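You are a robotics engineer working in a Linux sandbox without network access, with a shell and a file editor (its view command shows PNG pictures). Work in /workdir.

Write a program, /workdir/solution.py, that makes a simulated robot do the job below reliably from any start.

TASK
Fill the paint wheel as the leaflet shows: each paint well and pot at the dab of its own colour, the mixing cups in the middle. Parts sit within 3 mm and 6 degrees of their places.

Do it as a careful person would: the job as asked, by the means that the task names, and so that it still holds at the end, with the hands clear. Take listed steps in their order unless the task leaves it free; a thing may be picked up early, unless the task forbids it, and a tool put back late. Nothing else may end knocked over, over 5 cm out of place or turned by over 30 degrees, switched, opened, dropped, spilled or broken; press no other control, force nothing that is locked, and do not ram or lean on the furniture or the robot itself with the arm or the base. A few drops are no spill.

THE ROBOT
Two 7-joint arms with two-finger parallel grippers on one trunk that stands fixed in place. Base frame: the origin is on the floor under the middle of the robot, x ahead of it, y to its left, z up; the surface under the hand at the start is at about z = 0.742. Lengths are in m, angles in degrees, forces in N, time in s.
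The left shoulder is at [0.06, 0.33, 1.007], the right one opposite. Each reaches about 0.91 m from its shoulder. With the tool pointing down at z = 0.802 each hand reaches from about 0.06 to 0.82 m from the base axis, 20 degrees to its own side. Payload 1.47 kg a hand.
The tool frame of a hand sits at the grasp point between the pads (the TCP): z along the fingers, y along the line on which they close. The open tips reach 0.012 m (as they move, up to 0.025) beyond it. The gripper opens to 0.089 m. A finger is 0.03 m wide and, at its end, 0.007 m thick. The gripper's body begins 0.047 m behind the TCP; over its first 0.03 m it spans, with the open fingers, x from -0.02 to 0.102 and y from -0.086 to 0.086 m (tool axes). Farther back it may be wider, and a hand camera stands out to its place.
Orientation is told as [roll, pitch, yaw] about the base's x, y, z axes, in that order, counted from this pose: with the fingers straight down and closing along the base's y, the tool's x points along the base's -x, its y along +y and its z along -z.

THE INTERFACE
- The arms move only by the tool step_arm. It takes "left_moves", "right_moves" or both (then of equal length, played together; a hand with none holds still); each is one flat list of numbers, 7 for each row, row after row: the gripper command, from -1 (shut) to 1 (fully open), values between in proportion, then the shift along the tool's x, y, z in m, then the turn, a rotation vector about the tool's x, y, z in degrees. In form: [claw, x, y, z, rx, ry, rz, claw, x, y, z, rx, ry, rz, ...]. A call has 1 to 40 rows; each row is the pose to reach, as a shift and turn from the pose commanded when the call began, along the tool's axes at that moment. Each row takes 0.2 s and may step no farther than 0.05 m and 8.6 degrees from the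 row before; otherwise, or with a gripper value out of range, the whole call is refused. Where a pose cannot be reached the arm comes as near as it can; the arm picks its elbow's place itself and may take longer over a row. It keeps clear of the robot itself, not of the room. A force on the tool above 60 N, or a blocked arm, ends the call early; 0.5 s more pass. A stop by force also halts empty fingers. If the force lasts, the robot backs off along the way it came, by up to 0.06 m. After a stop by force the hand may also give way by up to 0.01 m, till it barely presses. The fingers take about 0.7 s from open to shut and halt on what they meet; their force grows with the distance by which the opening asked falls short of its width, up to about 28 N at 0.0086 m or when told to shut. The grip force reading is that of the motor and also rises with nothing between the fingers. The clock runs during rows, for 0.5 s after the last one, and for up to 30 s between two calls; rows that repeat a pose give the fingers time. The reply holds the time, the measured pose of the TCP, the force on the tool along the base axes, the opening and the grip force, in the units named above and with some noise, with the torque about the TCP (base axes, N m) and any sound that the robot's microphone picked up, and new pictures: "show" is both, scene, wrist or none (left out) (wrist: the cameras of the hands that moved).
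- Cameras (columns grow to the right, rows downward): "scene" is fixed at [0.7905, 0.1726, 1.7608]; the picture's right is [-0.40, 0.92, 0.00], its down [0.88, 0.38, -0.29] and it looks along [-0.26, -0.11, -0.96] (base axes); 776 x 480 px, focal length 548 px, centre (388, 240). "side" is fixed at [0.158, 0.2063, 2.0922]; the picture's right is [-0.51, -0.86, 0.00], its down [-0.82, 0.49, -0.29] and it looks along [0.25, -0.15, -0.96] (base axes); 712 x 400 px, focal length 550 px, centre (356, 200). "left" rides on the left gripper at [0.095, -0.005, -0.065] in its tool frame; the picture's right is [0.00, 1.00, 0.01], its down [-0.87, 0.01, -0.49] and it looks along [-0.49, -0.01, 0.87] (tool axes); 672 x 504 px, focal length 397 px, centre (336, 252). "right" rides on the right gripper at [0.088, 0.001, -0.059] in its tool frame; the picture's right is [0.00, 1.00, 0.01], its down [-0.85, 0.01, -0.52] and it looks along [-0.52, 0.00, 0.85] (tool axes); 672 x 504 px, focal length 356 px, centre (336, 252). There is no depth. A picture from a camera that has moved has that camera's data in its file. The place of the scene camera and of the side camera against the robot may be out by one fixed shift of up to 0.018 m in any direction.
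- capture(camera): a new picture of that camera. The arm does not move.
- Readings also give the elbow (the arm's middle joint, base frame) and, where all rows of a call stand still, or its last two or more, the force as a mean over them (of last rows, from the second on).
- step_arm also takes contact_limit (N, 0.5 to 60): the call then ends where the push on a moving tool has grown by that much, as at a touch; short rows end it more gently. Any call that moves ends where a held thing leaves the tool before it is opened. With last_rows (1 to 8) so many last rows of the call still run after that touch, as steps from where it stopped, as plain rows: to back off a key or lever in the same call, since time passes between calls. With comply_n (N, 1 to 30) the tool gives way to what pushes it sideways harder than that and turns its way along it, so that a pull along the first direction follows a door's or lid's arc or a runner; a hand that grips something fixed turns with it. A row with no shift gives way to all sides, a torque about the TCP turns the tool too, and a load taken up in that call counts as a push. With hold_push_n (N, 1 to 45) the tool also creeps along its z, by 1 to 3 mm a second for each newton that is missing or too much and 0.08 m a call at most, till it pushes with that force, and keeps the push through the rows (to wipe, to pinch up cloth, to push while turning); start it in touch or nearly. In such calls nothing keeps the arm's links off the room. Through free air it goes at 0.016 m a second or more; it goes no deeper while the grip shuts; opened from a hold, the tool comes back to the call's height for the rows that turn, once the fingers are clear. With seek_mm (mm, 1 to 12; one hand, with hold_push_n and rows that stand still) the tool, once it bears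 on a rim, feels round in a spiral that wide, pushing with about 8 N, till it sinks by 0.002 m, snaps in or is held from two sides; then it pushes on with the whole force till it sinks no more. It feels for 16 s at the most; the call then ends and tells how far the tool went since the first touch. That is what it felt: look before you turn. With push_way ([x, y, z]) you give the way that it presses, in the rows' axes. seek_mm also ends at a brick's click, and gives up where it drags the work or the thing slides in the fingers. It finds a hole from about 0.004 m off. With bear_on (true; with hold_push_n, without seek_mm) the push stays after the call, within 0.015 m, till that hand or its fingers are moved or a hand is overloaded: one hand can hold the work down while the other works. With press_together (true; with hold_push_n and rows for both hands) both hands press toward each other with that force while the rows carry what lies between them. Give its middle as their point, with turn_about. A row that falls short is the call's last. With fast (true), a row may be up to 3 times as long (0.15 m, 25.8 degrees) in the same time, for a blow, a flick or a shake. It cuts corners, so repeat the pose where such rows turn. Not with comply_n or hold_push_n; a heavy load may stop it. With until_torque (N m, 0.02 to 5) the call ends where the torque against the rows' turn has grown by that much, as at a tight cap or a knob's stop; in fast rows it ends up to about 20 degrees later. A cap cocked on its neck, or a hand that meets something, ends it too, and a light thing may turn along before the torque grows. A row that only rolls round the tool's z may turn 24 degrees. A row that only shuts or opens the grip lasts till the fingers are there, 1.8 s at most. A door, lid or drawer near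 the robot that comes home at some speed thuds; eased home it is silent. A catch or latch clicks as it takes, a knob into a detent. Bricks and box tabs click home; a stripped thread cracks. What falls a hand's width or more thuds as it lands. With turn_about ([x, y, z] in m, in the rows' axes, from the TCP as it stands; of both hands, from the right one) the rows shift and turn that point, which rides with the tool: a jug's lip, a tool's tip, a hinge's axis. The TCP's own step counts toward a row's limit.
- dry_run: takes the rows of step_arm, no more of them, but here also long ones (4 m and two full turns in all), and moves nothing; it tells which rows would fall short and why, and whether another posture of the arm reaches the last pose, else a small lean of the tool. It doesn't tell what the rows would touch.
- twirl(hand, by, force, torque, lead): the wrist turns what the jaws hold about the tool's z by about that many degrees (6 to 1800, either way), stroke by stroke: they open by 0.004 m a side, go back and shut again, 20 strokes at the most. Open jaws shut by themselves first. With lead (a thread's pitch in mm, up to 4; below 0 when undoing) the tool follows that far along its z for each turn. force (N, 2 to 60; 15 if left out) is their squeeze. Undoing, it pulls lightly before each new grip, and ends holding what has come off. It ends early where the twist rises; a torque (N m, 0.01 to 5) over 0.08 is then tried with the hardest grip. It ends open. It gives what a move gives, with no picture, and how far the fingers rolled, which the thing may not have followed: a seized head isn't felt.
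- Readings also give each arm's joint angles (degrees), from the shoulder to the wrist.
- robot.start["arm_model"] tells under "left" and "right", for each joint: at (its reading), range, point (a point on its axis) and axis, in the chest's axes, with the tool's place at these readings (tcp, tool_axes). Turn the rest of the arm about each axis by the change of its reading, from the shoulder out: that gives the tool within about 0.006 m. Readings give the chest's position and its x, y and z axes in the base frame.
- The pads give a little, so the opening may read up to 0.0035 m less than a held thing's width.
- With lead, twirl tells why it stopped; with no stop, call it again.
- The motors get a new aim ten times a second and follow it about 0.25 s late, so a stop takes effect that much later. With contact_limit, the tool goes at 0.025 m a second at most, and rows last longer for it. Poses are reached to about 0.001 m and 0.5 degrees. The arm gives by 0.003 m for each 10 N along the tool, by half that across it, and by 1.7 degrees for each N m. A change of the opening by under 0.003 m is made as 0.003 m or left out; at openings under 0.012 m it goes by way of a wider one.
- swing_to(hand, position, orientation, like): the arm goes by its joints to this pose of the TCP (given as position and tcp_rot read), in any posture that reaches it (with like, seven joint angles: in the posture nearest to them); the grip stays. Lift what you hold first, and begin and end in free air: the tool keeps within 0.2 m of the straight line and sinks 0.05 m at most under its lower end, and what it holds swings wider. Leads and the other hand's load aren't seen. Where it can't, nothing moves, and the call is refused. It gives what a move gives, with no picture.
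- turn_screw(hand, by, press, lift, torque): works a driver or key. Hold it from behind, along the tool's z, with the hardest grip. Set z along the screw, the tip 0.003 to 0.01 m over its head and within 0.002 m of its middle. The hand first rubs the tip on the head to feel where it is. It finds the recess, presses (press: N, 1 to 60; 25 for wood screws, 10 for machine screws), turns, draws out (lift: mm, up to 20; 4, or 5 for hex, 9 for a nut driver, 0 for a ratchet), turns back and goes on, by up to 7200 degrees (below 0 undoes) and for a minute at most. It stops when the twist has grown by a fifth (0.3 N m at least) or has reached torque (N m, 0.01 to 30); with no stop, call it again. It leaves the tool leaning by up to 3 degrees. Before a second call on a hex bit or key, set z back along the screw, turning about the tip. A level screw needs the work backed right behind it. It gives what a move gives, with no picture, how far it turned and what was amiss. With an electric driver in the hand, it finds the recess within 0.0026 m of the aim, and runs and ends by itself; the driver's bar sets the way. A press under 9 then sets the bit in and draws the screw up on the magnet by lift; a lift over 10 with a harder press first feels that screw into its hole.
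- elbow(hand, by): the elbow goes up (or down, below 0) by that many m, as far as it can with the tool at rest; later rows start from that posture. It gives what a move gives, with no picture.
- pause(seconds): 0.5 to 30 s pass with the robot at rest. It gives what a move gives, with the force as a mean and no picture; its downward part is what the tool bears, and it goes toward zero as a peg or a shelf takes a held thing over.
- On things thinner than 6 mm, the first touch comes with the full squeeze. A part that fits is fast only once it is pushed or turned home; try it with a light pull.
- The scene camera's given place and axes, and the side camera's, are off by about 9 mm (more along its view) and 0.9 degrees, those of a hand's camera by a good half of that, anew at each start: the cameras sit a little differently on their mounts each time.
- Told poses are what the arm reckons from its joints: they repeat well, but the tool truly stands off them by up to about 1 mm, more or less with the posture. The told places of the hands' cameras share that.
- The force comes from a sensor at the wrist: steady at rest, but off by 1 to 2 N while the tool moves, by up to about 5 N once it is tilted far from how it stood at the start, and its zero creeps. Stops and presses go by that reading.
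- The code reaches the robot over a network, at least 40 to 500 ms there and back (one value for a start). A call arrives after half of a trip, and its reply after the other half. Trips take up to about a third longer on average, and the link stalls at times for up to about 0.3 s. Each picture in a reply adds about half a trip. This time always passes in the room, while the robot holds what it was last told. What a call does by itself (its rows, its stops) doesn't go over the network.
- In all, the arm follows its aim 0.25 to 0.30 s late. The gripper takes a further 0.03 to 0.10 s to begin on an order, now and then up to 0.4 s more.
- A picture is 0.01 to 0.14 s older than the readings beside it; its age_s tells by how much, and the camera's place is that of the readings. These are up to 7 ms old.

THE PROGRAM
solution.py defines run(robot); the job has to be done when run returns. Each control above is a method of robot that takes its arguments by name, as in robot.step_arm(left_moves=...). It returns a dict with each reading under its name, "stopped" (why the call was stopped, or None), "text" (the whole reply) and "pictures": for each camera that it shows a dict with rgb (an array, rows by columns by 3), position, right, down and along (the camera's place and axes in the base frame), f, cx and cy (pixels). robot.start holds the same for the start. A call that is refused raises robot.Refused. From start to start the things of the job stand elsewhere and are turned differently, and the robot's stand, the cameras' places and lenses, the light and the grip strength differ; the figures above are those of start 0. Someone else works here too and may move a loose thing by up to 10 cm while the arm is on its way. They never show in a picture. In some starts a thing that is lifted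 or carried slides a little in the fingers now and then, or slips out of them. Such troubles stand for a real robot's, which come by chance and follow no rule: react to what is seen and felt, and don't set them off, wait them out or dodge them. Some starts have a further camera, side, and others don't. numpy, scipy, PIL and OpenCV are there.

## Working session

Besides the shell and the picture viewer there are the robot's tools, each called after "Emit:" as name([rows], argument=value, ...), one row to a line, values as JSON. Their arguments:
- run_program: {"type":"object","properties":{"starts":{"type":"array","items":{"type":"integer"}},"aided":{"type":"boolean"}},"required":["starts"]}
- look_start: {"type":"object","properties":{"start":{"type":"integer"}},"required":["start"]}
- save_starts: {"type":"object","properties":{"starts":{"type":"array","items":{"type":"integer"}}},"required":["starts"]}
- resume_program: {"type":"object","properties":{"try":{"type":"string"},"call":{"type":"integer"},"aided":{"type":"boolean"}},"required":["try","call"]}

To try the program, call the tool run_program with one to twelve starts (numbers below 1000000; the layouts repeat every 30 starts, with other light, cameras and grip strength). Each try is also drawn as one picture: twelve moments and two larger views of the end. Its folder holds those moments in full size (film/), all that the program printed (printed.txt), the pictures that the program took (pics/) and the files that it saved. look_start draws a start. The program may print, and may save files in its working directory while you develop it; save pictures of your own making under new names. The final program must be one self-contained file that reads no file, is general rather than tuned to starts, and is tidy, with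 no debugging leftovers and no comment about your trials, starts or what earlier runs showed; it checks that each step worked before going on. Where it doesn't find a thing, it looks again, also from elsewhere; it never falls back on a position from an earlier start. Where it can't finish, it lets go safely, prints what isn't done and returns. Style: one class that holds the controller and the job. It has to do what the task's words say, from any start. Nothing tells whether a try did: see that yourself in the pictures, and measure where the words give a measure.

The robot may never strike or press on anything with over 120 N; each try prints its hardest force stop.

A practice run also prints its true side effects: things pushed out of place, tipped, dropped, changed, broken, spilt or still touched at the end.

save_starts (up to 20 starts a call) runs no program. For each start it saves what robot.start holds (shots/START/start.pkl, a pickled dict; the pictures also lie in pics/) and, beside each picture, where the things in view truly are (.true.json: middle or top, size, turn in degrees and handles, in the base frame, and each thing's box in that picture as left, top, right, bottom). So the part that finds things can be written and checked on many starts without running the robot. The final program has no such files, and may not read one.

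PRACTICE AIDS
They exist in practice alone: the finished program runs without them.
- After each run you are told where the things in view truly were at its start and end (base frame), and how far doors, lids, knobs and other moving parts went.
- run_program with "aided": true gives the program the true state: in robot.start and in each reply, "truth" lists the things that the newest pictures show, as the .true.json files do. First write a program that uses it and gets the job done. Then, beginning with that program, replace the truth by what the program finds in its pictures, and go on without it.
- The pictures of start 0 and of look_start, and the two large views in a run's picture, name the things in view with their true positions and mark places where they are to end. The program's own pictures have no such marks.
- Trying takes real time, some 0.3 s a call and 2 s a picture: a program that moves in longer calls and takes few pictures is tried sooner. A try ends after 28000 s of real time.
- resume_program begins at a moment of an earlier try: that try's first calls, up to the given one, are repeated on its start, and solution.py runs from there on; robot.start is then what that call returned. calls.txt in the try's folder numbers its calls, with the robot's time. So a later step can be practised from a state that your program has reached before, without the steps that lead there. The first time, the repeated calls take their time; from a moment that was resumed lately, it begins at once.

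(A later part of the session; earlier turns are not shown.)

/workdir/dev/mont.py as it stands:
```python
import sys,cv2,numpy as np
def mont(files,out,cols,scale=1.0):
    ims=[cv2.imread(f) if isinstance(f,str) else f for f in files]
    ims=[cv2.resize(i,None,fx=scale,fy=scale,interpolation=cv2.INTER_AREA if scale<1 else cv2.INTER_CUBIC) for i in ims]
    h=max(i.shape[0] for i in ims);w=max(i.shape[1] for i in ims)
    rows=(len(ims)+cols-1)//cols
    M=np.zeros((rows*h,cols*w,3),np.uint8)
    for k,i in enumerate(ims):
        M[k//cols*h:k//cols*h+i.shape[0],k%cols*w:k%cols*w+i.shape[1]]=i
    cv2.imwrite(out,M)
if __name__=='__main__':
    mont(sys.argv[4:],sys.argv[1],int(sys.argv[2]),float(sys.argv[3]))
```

View /workdir/view/a.png

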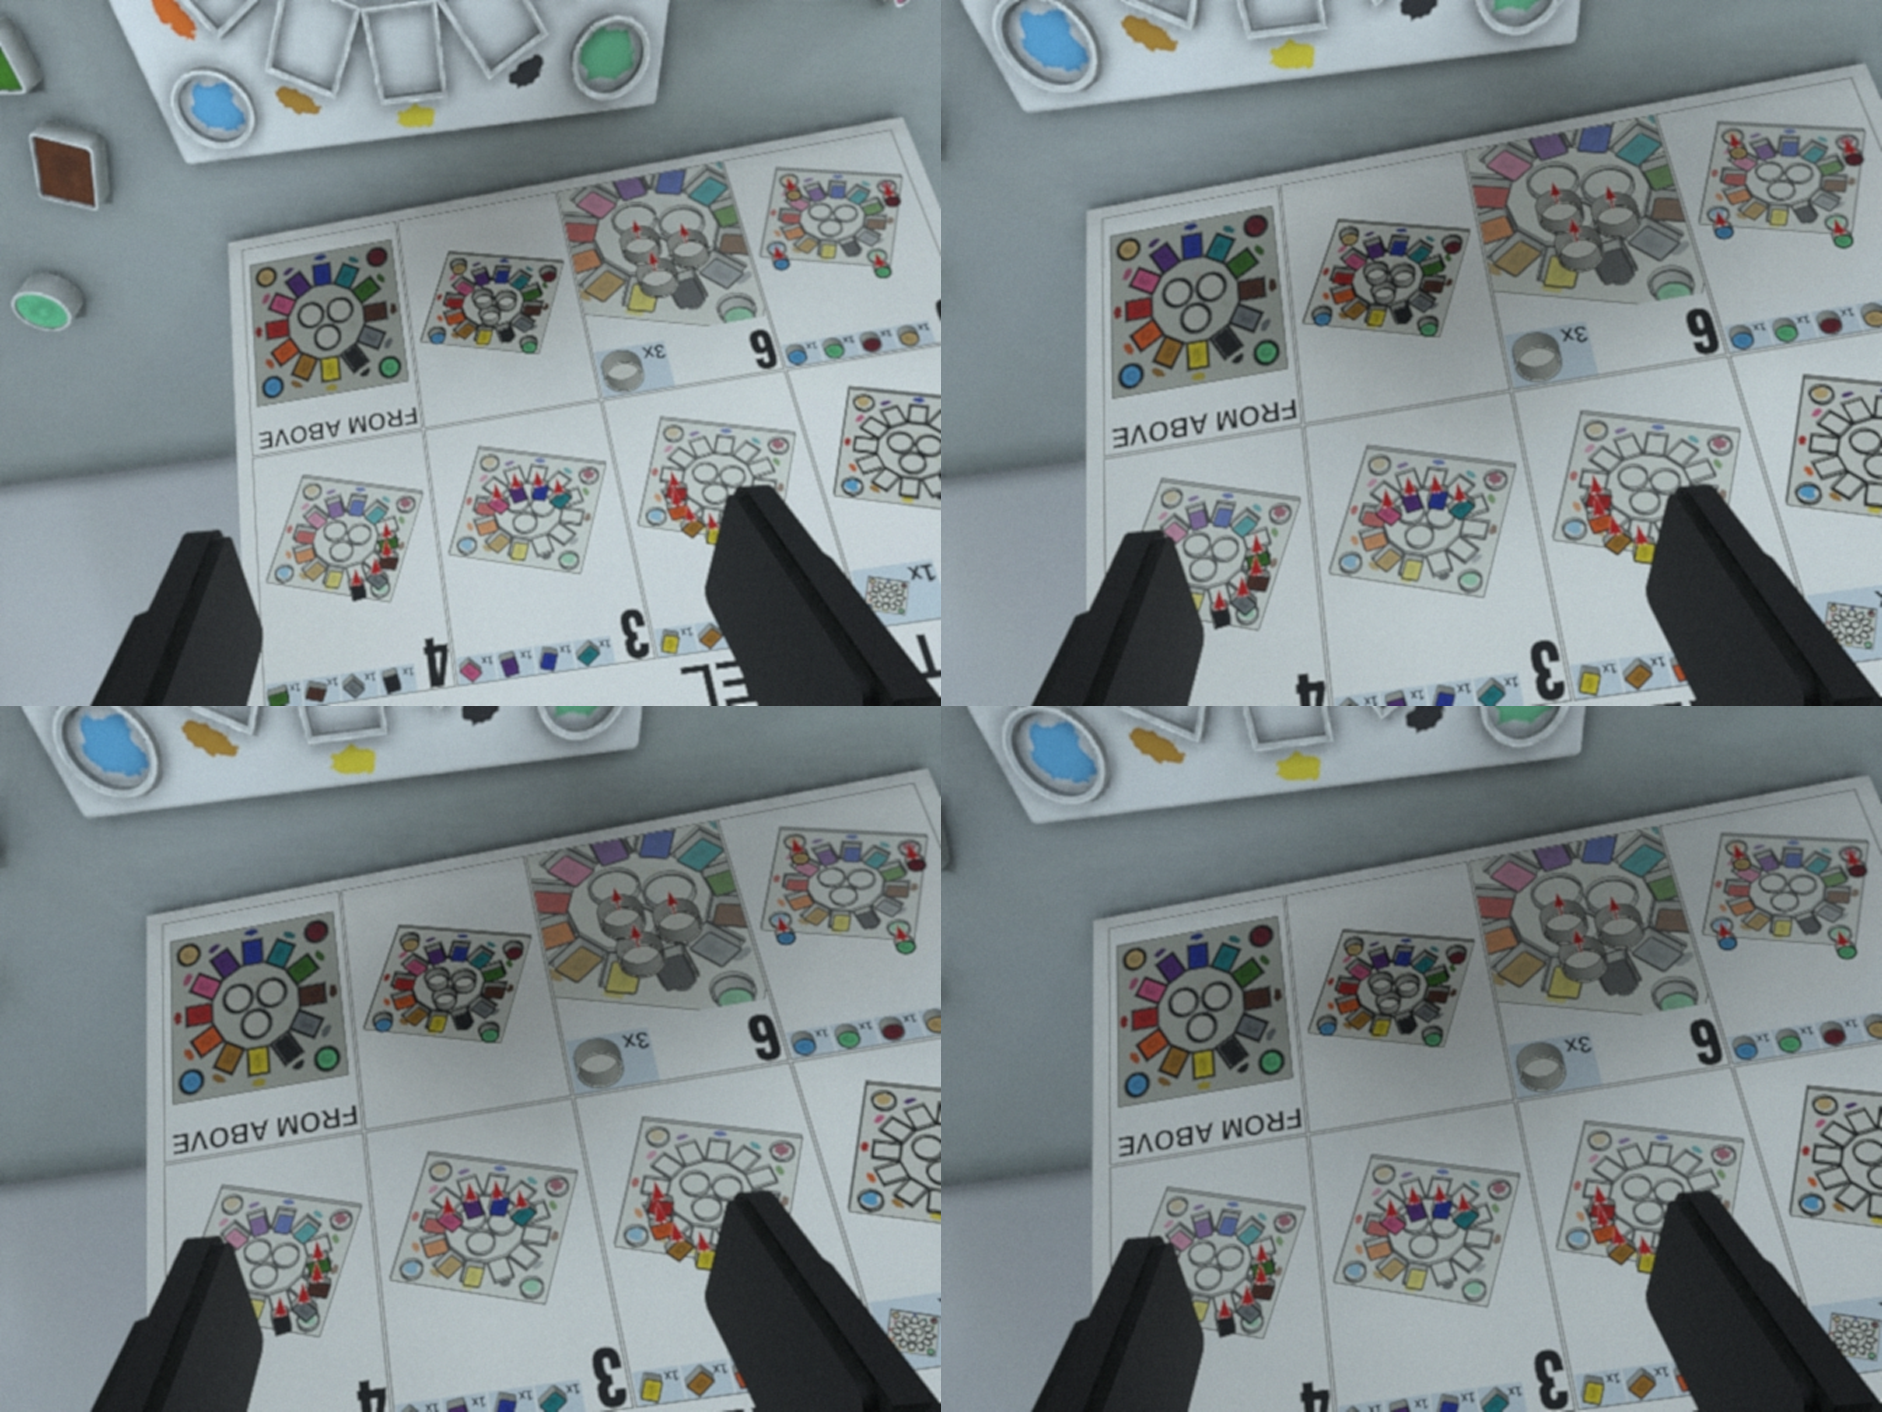

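```bash
cd /workdir; python3 dev/mont.py view/a.png 2 1.4 $(ls runs/003_start1/pics/*left.png | sed -n 7,10p);  python3 dev/mont.py view/b.png 3 0.9 $(ls runs/003_start1/pics/*left.png | sed -n 11,16p)
```

```text
(no output)
```

View /workdir/view/a.png

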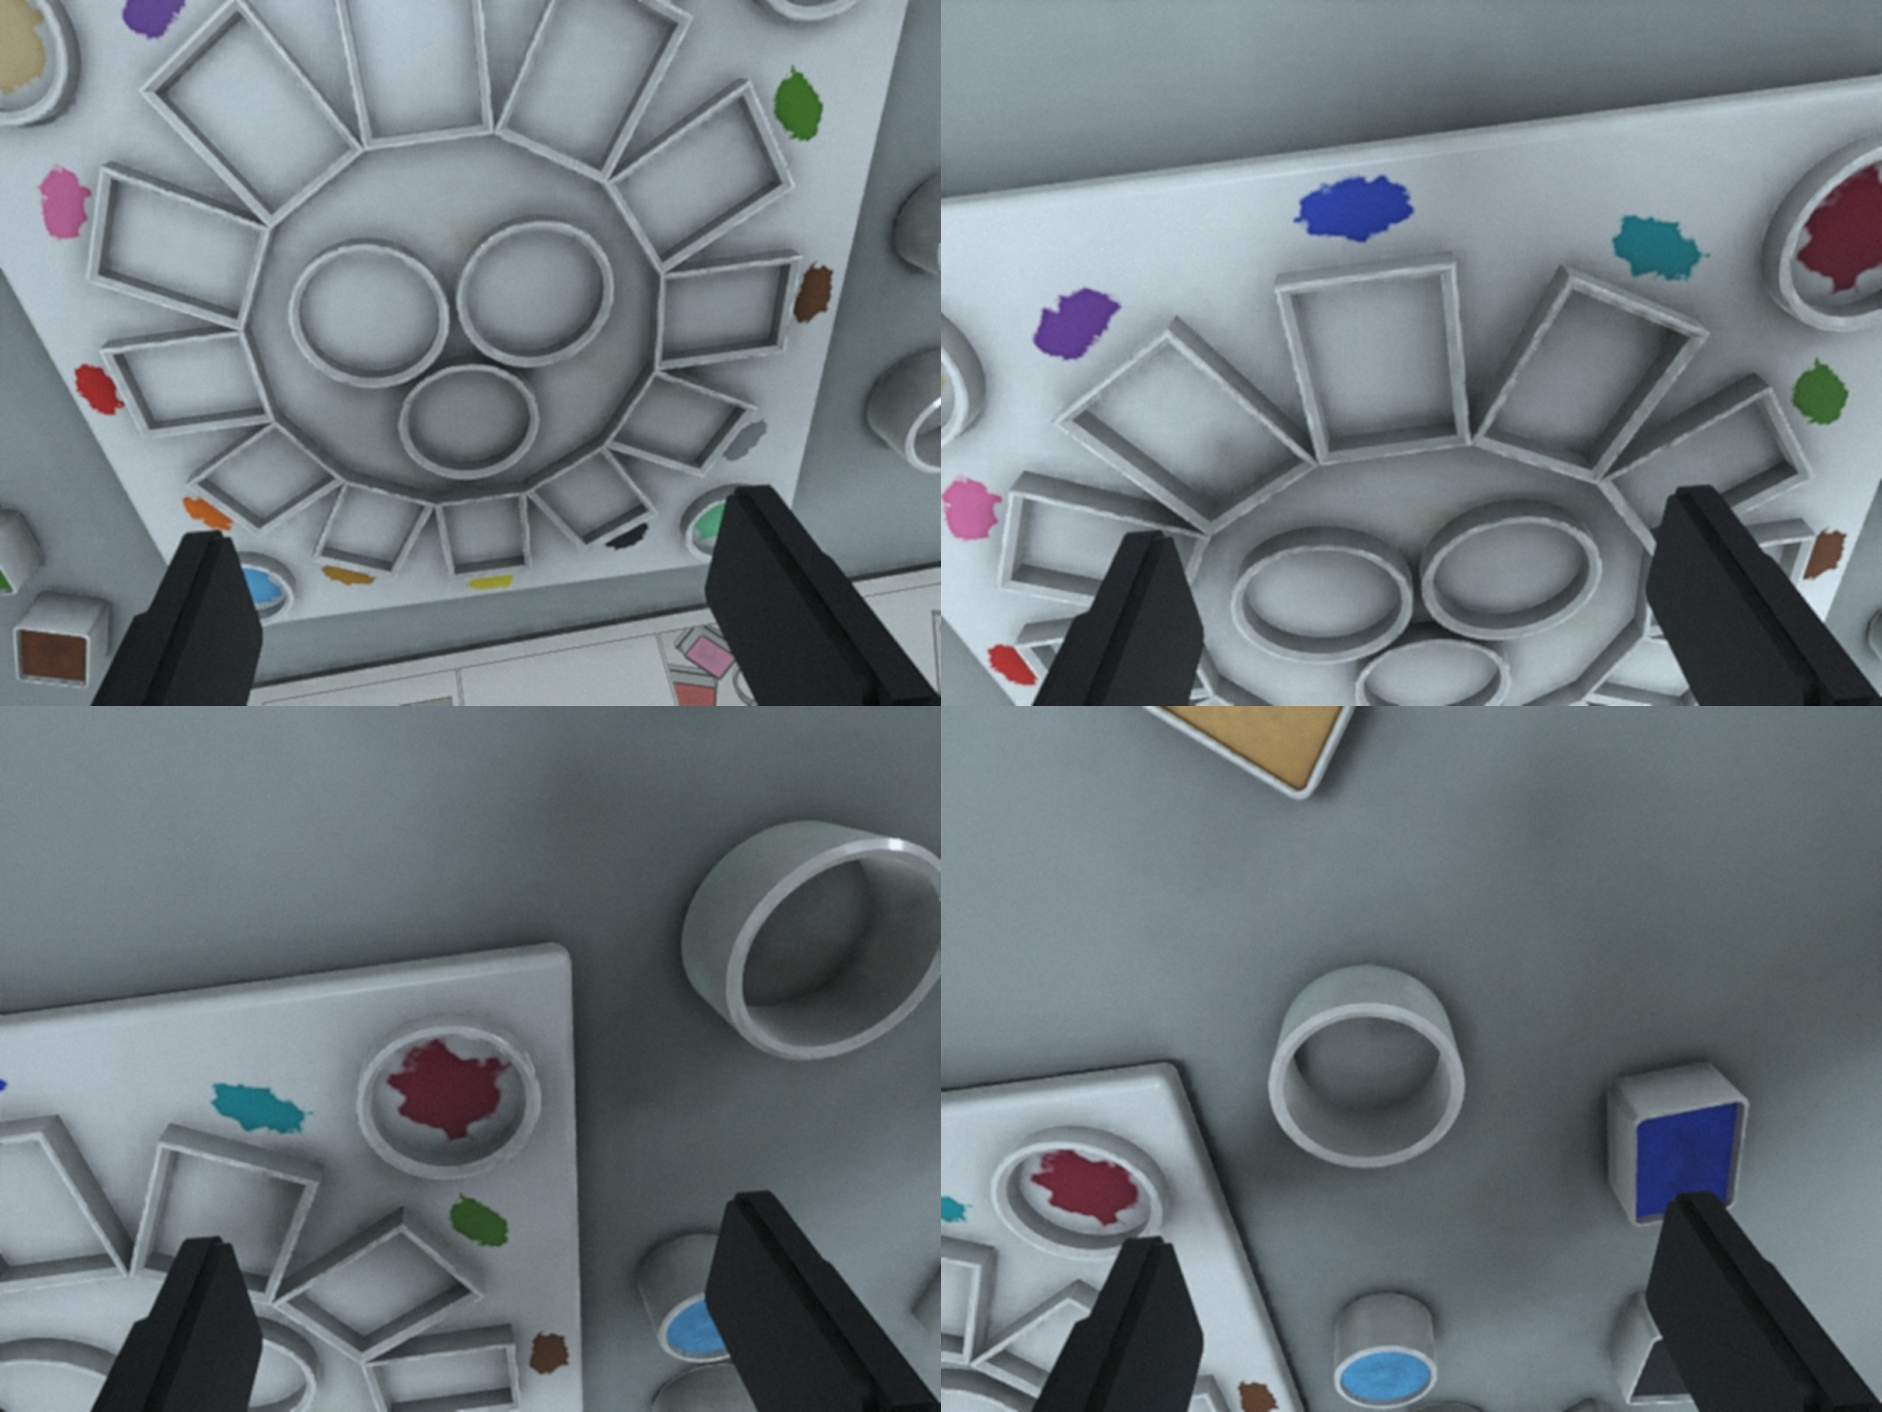

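View /workdir/view/b.png

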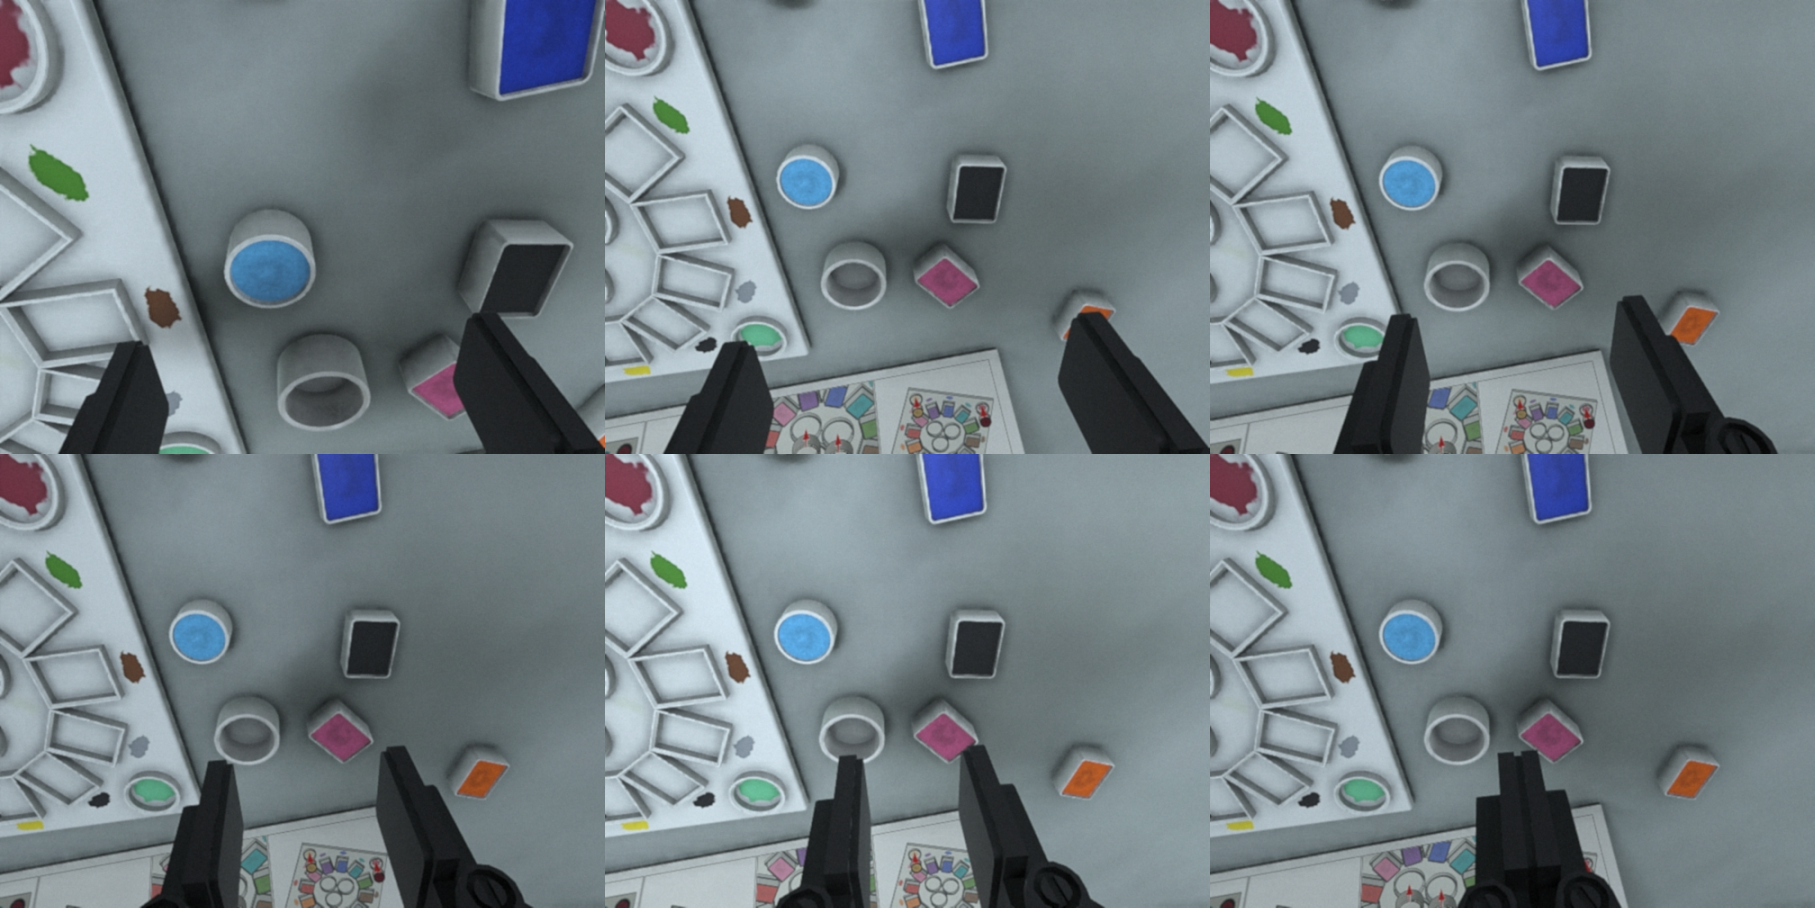

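View /workdir/runs/003_start1/film.png

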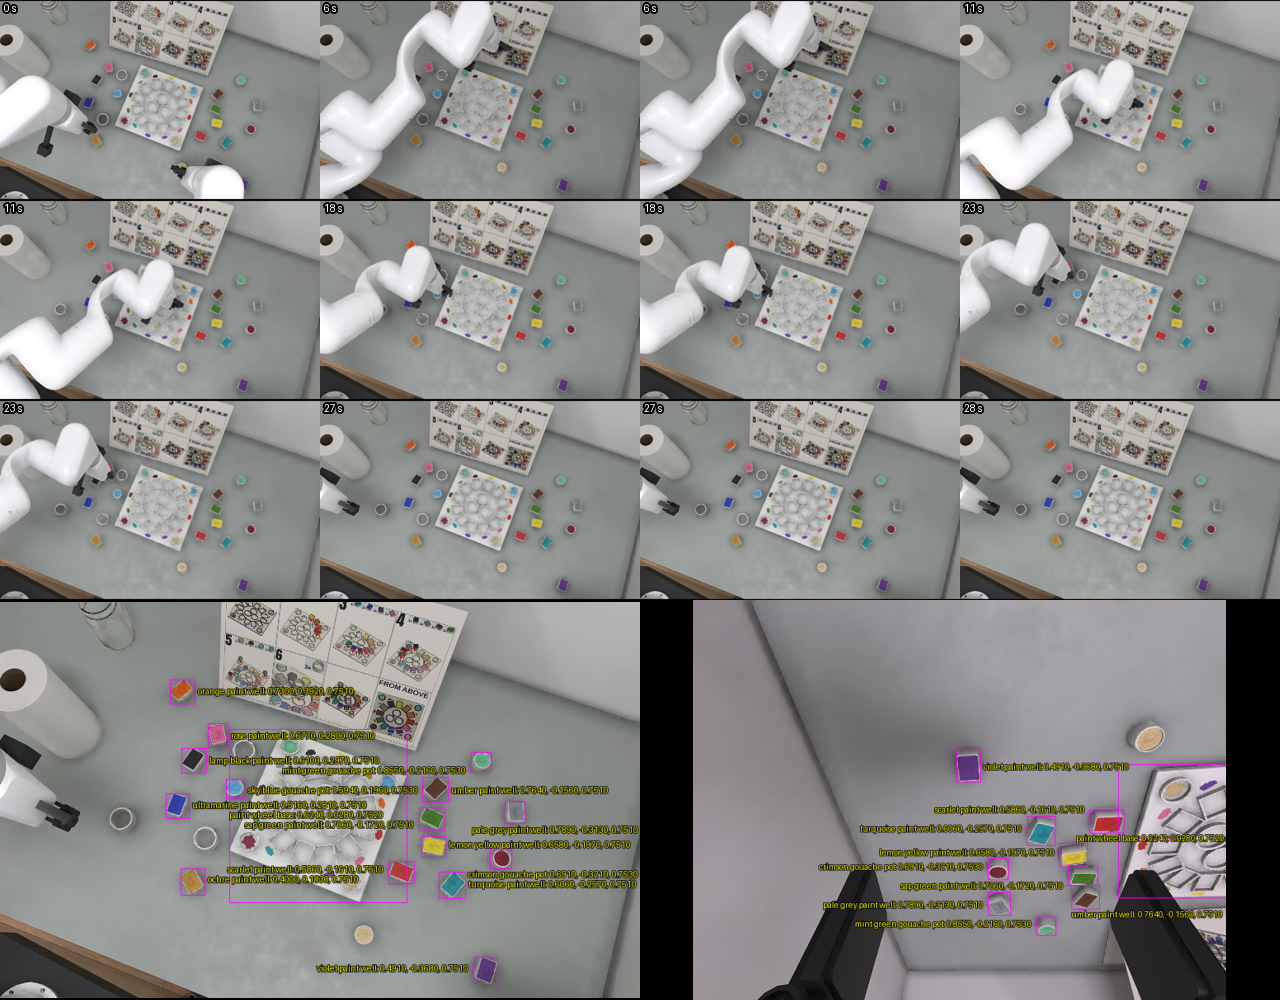

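Emit:
save_starts(starts=[31,32,38,62,68,92])

```text
shots/31: start.pkl, pics/000_scene.true.json, pics/000_right.true.json, pics/000_left.true.json, pics/000_side.true.json
shots/32: start.pkl, pics/000_scene.true.json, pics/000_right.true.json, pics/000_left.true.json, pics/000_side.true.json
shots/38: start.pkl, pics/000_scene.true.json, pics/000_right.true.json, pics/000_left.true.json, pics/000_side.true.json
shots/62: start.pkl, pics/000_scene.true.json, pics/000_right.true.json, pics/000_left.true.json, pics/000_side.true.json
shots/68: start.pkl, pics/000_scene.true.json, pics/000_right.true.json, pics/000_left.true.json, pics/000_side.true.json
shots/92: start.pkl, pics/000_scene.true.json, pics/000_right.true.json, pics/000_left.true.json, pics/000_side.true.json
```

```bash
cd /workdir; python3 dev/mont.py view/a.png 3 0.8 shots/{2,32,62,8,38,68}/pics/000_scene.png shots/{2,32,8}/pics/000_side.png; python3 - <<'E'
import json,pickle,glob,numpy as np
for s in (1,31,2,32,62,92,8,38,68):
    T={}
    for f in glob.glob(f'/workdir/shots/{s}/pics/*.true.json'):
        for t in json.load(open(f))['things']: T[t['name']]=t
    d=pickle.load(open(f'/workdir/shots/{s}/start.pkl','rb'))
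    b=T['paint wheel base']
    print(s,b['centre'],b['size'],b['yaw'],T['scarlet paint well']['centre'],d['left_position'],list(d['pictures']),d['pictures']['scene']['position'])
for s in range(30):
    T={}
    for f in glob.glob(f'/workdir/shots/{s}/pics/*.true.json'):
        for t in json.load(open(f))['things']: T[t['name']]=t
    d=pickle.load(open(f'/workdir/shots/{s}/start.pkl','rb'))
    D=sorted([round(float(np.hypot(t['centre'][0]-.06,abs(t['centre'][1])-.33)),3) for t in T.values()])[::-1]
    print(s,D[:4],d['left_joint angles'],d['right_joint angles'][6],d['left_tcp_rot'],d['chest position'][2],d['pictures']['scene']['position'].round(2),d['pictures']['side']['position'].round(2))
E
```

```text
1 [0.624, 0.028, 0.752] [0.266, 0.266, 0.019] -86.0 [0.586, -0.161, 0.751] [0.4209, 0.1922, 1.0339] ['scene', 'right', 'left', 'side'] [ 0.3896 -0.0693  1.7631]
31 [0.624, 0.028, 0.752] [0.266, 0.266, 0.019] -86.0 [0.586, -0.161, 0.751] [0.4607, 0.1848, 1.028] ['scene', 'right', 'left', 'side'] [ 0.4017 -0.1255  1.7584]
2 [0.687, 0.067, 0.749] [0.252, 0.252, 0.018] -65.0 [0.917, -0.217, 0.748] [0.4209, 0.1923, 1.0777] ['scene', 'right', 'left', 'side'] [ 0.4292 -0.0062  1.7917]
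32 [0.687, 0.067, 0.749] [0.252, 0.252, 0.018] -65.0 [0.917, -0.217, 0.748] [0.4291, 0.1734, 1.0359] ['scene', 'right', 'left', 'side'] [ 0.5363 -0.2994  1.7375]
62 [0.687, 0.067, 0.749] [0.252, 0.252, 0.018] -65.0 [0.917, -0.217, 0.748] [0.4648, 0.1513, 1.0505] ['scene', 'right', 'left', 'side'] [ 0.4988 -0.2565  1.7505]
92 [0.687, 0.067, 0.749] [0.252, 0.252, 0.018] -65.0 [0.917, -0.217, 0.748] [0.4445, 0.1304, 0.9846] ['scene', 'right', 'left', 'side'] [ 0.4964 -0.1408  1.7841]
8 [0.718, -0.041, 0.742] [0.259, 0.259, 0.018] -100.0 [0.52, -0.507, 0.742] [0.6015, 0.2522, 0.9963] ['scene', 'right', 'left', 'side'] [ 0.341  -0.2215  1.8302]
38 [0.718, -0.041, 0.742] [0.259, 0.259, 0.018] -100.0 [0.52, -0.506, 0.742] [0.3955, 0.2402, 1.0645] ['scene', 'right', 'left', 'side'] [0.4103 0.1343 1.8283]
68 [0.718, -0.041, 0.742] [0.259, 0.259, 0.018] -100.0 [0.52, -0.506, 0.742] [0.4591, 0.2194, 0.9941] ['scene', 'right', 'left', 'side'] [0.4687 0.2849 1.7871]
0 [0.735, 0.681, 0.675, 0.628] [55.7, -18.5, -28.6, 120.2, -9.0, 76.4, -149.6] -152.2 [0.0, 0.0, -0.1] 1.0072 [0.79 0.17 1.76] [0.16 0.21 2.09]
1 [0.803, 0.729, 0.725, 0.673] [72.1, -25.6, -42.4, 123.5, -17.5, 76.7, -143.3] -146.0 [0.1, 0.0, 0.0] 1.0071 [ 0.39 -0.07  1.76] [0.66 0.58 1.57]
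2 [0.864, 0.844, 0.755, 0.724] [72.4, -25.4, -40.9, 116.4, -16.4, 83.6, -143.7] -150.0 [0.0, 0.0, 0.0] 1.007 [ 0.43 -0.01  1.79] [0.52 0.62 1.6 ]
3 [0.757, 0.751, 0.693, 0.684] [70.7, -30.4, -41.2, 123.8, -19.8, 80.6, -143.0] -145.9 [0.0, 0.0, 0.0] 1.0068 [ 0.4  -0.34  1.77] [0.7  0.67 1.44]
4 [0.811, 0.766, 0.704, 0.689] [47.1, -9.3, -18.0, 115.0, -2.9, 73.9, -149.9] 165.2 [0.0, 0.1, 0.0] 1.0071 [0.43 0.25 1.82] [0.25 0.71 1.47]
5 [0.847, 0.836, 0.79, 0.774] [30.8, -3.1, 0.4, 113.5, 0.0, 69.5, -148.7] 158.0 [0.0, 0.0, 0.1] 1.0069 [0.47 0.09 1.8 ] [0.31 0.84 1.77]
6 [0.824, 0.79, 0.747, 0.746] [91.4, -40.7, -63.9, 121.0, -36.3, 81.6, -139.7] -146.8 [0.0, -0.1, 0.0] 1.0071 [0.49 0.19 1.74] [0.19 0.9  2.14]
7 [0.76, 0.736, 0.724, 0.683] [67.9, -31.2, -38.0, 119.9, -18.7, 85.7, -144.6] -151.6 [0.0, -0.1, -0.1] 1.0069 [0.41 0.04 1.83] [0.33 0.71 1.52]
8 [0.866, 0.797, 0.731, 0.719] [128.4, -46.4, -92.7, 91.5, -46.4, 87.0, -142.3] -150.9 [0.0, 0.0, 0.0] 1.0069 [ 0.34 -0.22  1.83] [0.87 0.55 1.55]
9 [0.725, 0.657, 0.646, 0.638] [24.4, 5.1, 13.2, 102.1, -1.2, 72.9, -142.0] 154.1 [0.0, 0.0, 0.0] 1.0069 [0.25 0.24 2.13] [0.29 0.61 1.49]
10 [0.811, 0.746, 0.741, 0.699] [36.8, -11.6, -10.0, 115.7, -2.1, 75.7, -152.5] -146.1 [0.0, 0.0, -0.1] 1.007 [0.4  0.09 1.76] [0.47 0.74 1.36]
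11 [0.814, 0.769, 0.694, 0.684] [92.1, -43.2, -53.9, 124.5, -33.7, 85.4, -129.8] -152.3 [0.0, 0.0, 0.1] 1.0071 [ 0.28 -0.39  2.07] [0.62 0.66 1.45]
12 [0.815, 0.767, 0.74, 0.739] [35.2, -9.2, 4.9, 111.5, 0.9, 77.7, -140.1] 148.0 [0.0, 0.1, 0.1] 1.007 [ 0.41 -0.11  1.82] [0.22 0.61 1.93]
13 [0.745, 0.718, 0.703, 0.663] [74.6, -20.2, -47.1, 114.7, -14.7, 79.6, -147.9] -152.4 [-0.2, 0.0, 0.1] 1.007 [0.69 0.15 1.82] [0.29 0.68 1.52]
14 [0.747, 0.704, 0.666, 0.646] [49.7, -13.3, -21.8, 115.1, -5.1, 77.4, -150.4] -146.1 [0.0, 0.0, 0.0] 1.007 [0.19 0.34 2.15] [0.64 0.66 1.64]
15 [0.8, 0.708, 0.703, 0.682] [72.3, -25.6, -41.0, 117.5, -16.6, 82.7, -143.6] -137.1 [0.0, 0.0, 0.0] 1.0069 [0.45 0.   1.81] [0.71 0.72 1.39]
16 [0.796, 0.734, 0.713, 0.693] [71.3, -28.8, -40.7, 120.1, -18.4, 83.0, -143.3] -139.9 [0.1, 0.1, 0.1] 1.007 [ 0.36 -0.38  1.76] [0.33 0.65 1.91]
17 [0.848, 0.832, 0.777, 0.765] [47.6, -10.6, -18.9, 114.2, -3.5, 75.7, -150.2] -131.7 [-0.1, -0.1, -0.1] 1.007 [ 0.34 -0.32  1.81] [0.89 0.55 1.48]
18 [0.739, 0.721, 0.71, 0.7] [25.2, 10.2, 15.9, 102.2, -3.0, 68.0, -137.9] 143.6 [0.0, 0.0, 0.1] 1.0069 [0.34 0.19 1.82] [0.35 1.05 1.57]
19 [0.846, 0.816, 0.684, 0.684] [46.8, -33.8, -26.1, 128.5, -14.3, 82.8, -153.5] -146.5 [0.0, 0.1, 0.0] 1.007 [0.38 0.07 1.82] [-0.11  1.02  1.55]
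20 [0.846, 0.786, 0.741, 0.719] [87.6, -42.9, -63.4, 125.5, -38.1, 79.7, -140.1] -150.5 [-0.1, -0.1, 0.0] 1.0071 [0.41 0.05 1.79] [0.83 0.76 1.39]
21 [0.857, 0.757, 0.73, 0.668] [73.1, -22.1, -42.7, 120.9, -15.3, 76.2, -143.7] -145.6 [0.0, 0.0, 0.0] 1.0069 [ 0.34 -0.1   1.84] [0.74 0.68 1.41]
22 [0.768, 0.759, 0.726, 0.709] [44.9, -8.5, -15.9, 116.6, -2.4, 71.6, -150.1] -153.9 [0.0, 0.0, 0.0] 1.0071 [ 0.37 -0.09  1.83] [0.83 0.88 1.7 ]
23 [0.821, 0.732, 0.701, 0.698] [44.6, -28.1, -22.7, 124.0, -10.6, 82.4, -154.3] -147.0 [0.0, 0.0, 0.0] 1.007 [ 0.44 -0.07  1.83] [0.38 0.74 1.42]
24 [0.795, 0.79, 0.683, 0.651] [-0.8, 9.5, -25.1, 105.8, 4.5, 65.5, 152.5] 144.5 [0.0, -0.1, -0.1] 1.007 [0.36 0.3  1.83] [0.89 1.04 1.7 ]
25 [0.756, 0.721, 0.711, 0.682] [76.7, -16.5, -50.5, 121.4, -13.6, 69.8, -148.0] -132.7 [0.1, 0.0, -0.2] 1.007 [ 0.38 -0.13  1.77] [0.34 0.71 1.37]
26 [0.759, 0.725, 0.714, 0.686] [68.8, -36.7, -38.7, 122.3, -21.9, 88.0, -143.0] -147.4 [0.0, 0.0, 0.0] 1.007 [0.41 0.22 1.76] [0.48 0.71 1.38]
27 [0.76, 0.736, 0.693, 0.692] [73.4, -21.2, -42.7, 120.1, -14.7, 76.3, -143.8] -135.3 [0.0, 0.0, 0.0] 1.007 [0.37 0.14 1.78] [0.62 0.66 1.49]
28 [0.786, 0.705, 0.705, 0.646] [82.4, -31.7, -46.4, 115.2, -22.4, 88.1, -138.7] -153.9 [0.1, 0.0, -0.1] 1.0069 [ 0.33 -0.01  1.85] [0.89 0.55 1.57]
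29 [0.83, 0.763, 0.725, 0.699] [27.4, 6.7, 11.6, 94.1, -1.4, 79.3, -140.8] -162.1 [0.0, -0.1, 0.0] 1.0071 [0.25 0.28 2.11] [0.34 0.63 1.46]
```

View /workdir/view/a.png

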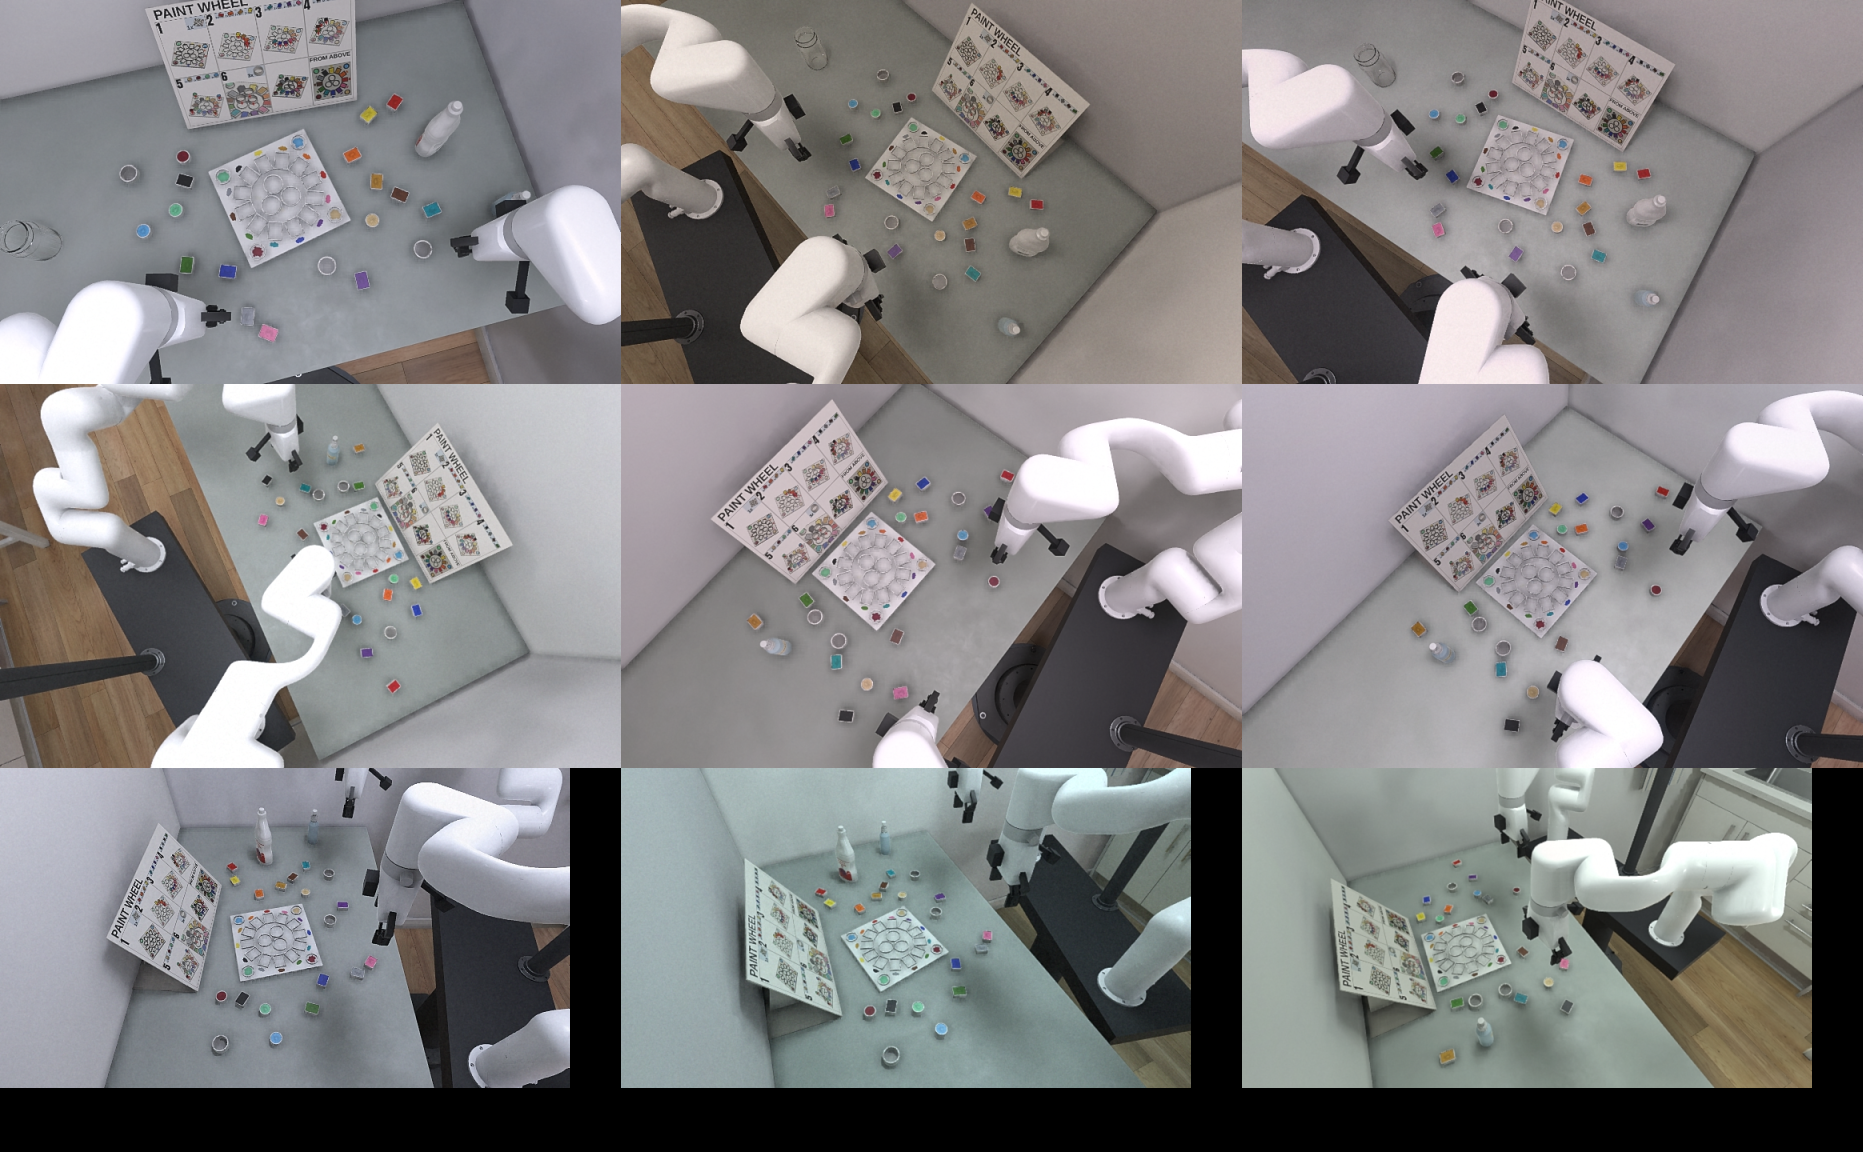

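```bash
cd /workdir; cat > dev/base.py <<'E'
import numpy as np, pickle, cv2
from scipy.spatial.transform import Rotation as Rot
R0=np.diag([-1.,1.,-1.]); R1=np.diag([1.,-1.,-1.])
def rpy(r,p,y): return Rot.from_euler('xyz',[r,p,y],degrees=True).as_matrix()@R0
def rot(c): return (Rot.from_rotvec([c[4],-c[3],0],degrees=True)*Rot.from_euler('z',c[5],degrees=True)).as_matrix()@R1
SH={'left':np.array([.06,.33,1.007]),'right':np.array([.06,-.33,1.007])}
class Arm:
    def __init__(s,robot):
        s.r=robot; s.last=robot.start; s.n=0; s.c={}; s.log=[]; s.shots=[]
        for h in SH: s.sync(h,robot.start)
        s.g={h:robot.start[h+'_opening']/0.089*2-1 for h in('left','right')}
    def sync(s,h,o):
        p=np.array(o[h+'_position']);R=rpy(*o[h+'_tcp_rot']); z=R[:,2]
        a=np.degrees(np.arccos(np.clip(-z[2],-1,1))); L=z[:2]/max(1e-9,np.hypot(*z[:2]))*a
        Q=Rot.from_rotvec([L[1],-L[0],0],degrees=True).as_matrix().T@R
        ph=np.degrees(np.arctan2(Q[1,0],Q[0,0])); d=p-SH[h]
        ex=np.degrees(np.arctan2(d[1],d[0]))+o[h+'_joint angles'][6]*(1 if h=='left' else -1)
        s.c[h]=np.array([*p,*L,ph+360*np.round((ex-ph)/360)])
    def move(s,h,c=None,g=None,step=0.045,hold=0,quiet=False,**kw):
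        c0=s.c[h]; c=c0 if c is None else np.array(c,float)
        if g is not None: s.g[h]=float(np.clip(g/0.089*2-1,-1,1))
        d=c-c0; n=int(max(1,np.ceil(np.linalg.norm(d[:3])/step),np.ceil(np.linalg.norm(d[3:])/7.5)))
        if n+hold>40:
            s.move(h,c0+d/2,step=step,quiet=True); return s.move(h,c,step=step,hold=hold,**kw)
        rows=[];Ra=rot(c0)
        for i in list(range(1,n+1))+[n]*hold:
            q=c0+d*i/n; rows+=[s.g[h],*(Ra.T@(q[:3]-c0[:3])),*Rot.from_matrix(Ra.T@rot(q)).as_rotvec(degrees=True)]
        o=s.r.step_arm(**{h+'_moves':[float(x) for x in rows]},**kw); s.last=o; s.c[h]=c
        e=np.array(o[h+'_position'])-c[:3]; er=Rot.from_matrix(rpy(*o[h+'_tcp_rot'])@rot(c).T).as_rotvec(degrees=True)
        s.log.append((h,c,{k:v for k,v in o.items() if k not in('pictures','truth')}))
        if not quiet: print(h[0],o['time'],c.round(4).tolist(),'e',(e*1000).round(1),er.round(1),'F',o[h+'_ft_force'],o[h+'_opening'],o['stopped'],o[h+'_joint angles'])
        if o['stopped'] or np.linalg.norm(e)>0.005:
            print([l for l in o['text'].split('\n') if not l.startswith(('left_','right_','chest','time'))]); s.sync(h,o)
        return o
    def shot(s,c,tag=''):
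        o=s.r.capture(camera=c)
        s.shots.append({'cam':c,'tag':tag,'pic':o['pictures'][c],'last':{k:v for k,v in s.last.items() if k!='pictures'}})
        return o
    def save(s): pickle.dump({'shots':s.shots,'log':s.log,'start':s.r.start},open('data.pkl','wb'))
E
cat dev/base.py > solution.py; cat >> solution.py <<'E'
def run(robot):
    a=Arm(robot)
    T={t['name']:t for t in robot.start['truth']}; w=T['paint wheel base']; x,y,_=w['centre']; z=w['foot_top_z'][0]
    park={'left':[0.33,0.36,1.08,0,0,-90],'right':[0.33,-0.36,1.08,0,0,90]}
    for h in SH: a.move(h,park[h])
    a.shot('scene'); a.shot('side')
    for h,sg in (('left',1),('right',-1)):
        for c in ([x-.08,y+sg*.10,z+.22,15,-sg*10,-sg*90],[x-.05,y+sg*.02,z+.16,25,-sg*10,-sg*20],[x-.06,y-sg*.0,z+.13,10,-sg*5,sg*70],[x-.06,y+sg*.02,z+.20,0,0,sg*140],[x-.05,y+sg*.02,z+.09,20,-sg*8,sg*140],[x-.08,y+sg*.05,z+.065,0,0,sg*40],[x-.08,y+sg*.05,z+.065,0,0,-sg*60],[x-.08,y+sg*.05,z+.065,0,0,-sg*170]):
            a.move(h,c,hold=2); a.shot(h,'wheel')
        a.move(h,park[h])
    # gripper shape
    a.move('right',[0.45,-0.22,0.92,0,60,-90])
    for ph in (0,90,-90):
        a.move('left',[0.45,0.15,0.82,0,0,ph],g=0.045,hold=1); a.shot('right','grip'); 
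    a.move('right',park['right'])
    # touches
    for g,L in ((0.0,0),(0.03,0),(0.04,0),(0.06,0),(0.089,0),(0.04,15),(0.04,30),(0.04,45)):
        a.move('left',[0.42,0.05,z+0.034,L,0,0],g=g,hold=2)
        o=a.move('left',[0.42,0.05,z+0.005,L,0,0],step=0.00075,contact_limit=3)
        o=robot.pause(seconds=0.5); print('TOUCH',g,L,o['left_position'][2]-z,o['left_ft_force'])
        a.move('left',[0.42,0.05,z+0.05,L,0,0])
    a.move('left',[0.6,0.1,z+0.07,10,0,0])
    for i in range(3): a.move('left')
    for d in ([.0005,0,0],[.0005,0,0],[0,.0005,0],[0,.0005,0],[0,.0005,0],[0,-.001,0],[0,-.001,0],[0,0,-.01],[0,0,.01]):
        a.move('left',a.c['left']+[*d,0,0,0])
    a.save()
E
```

```text
(no output)
```

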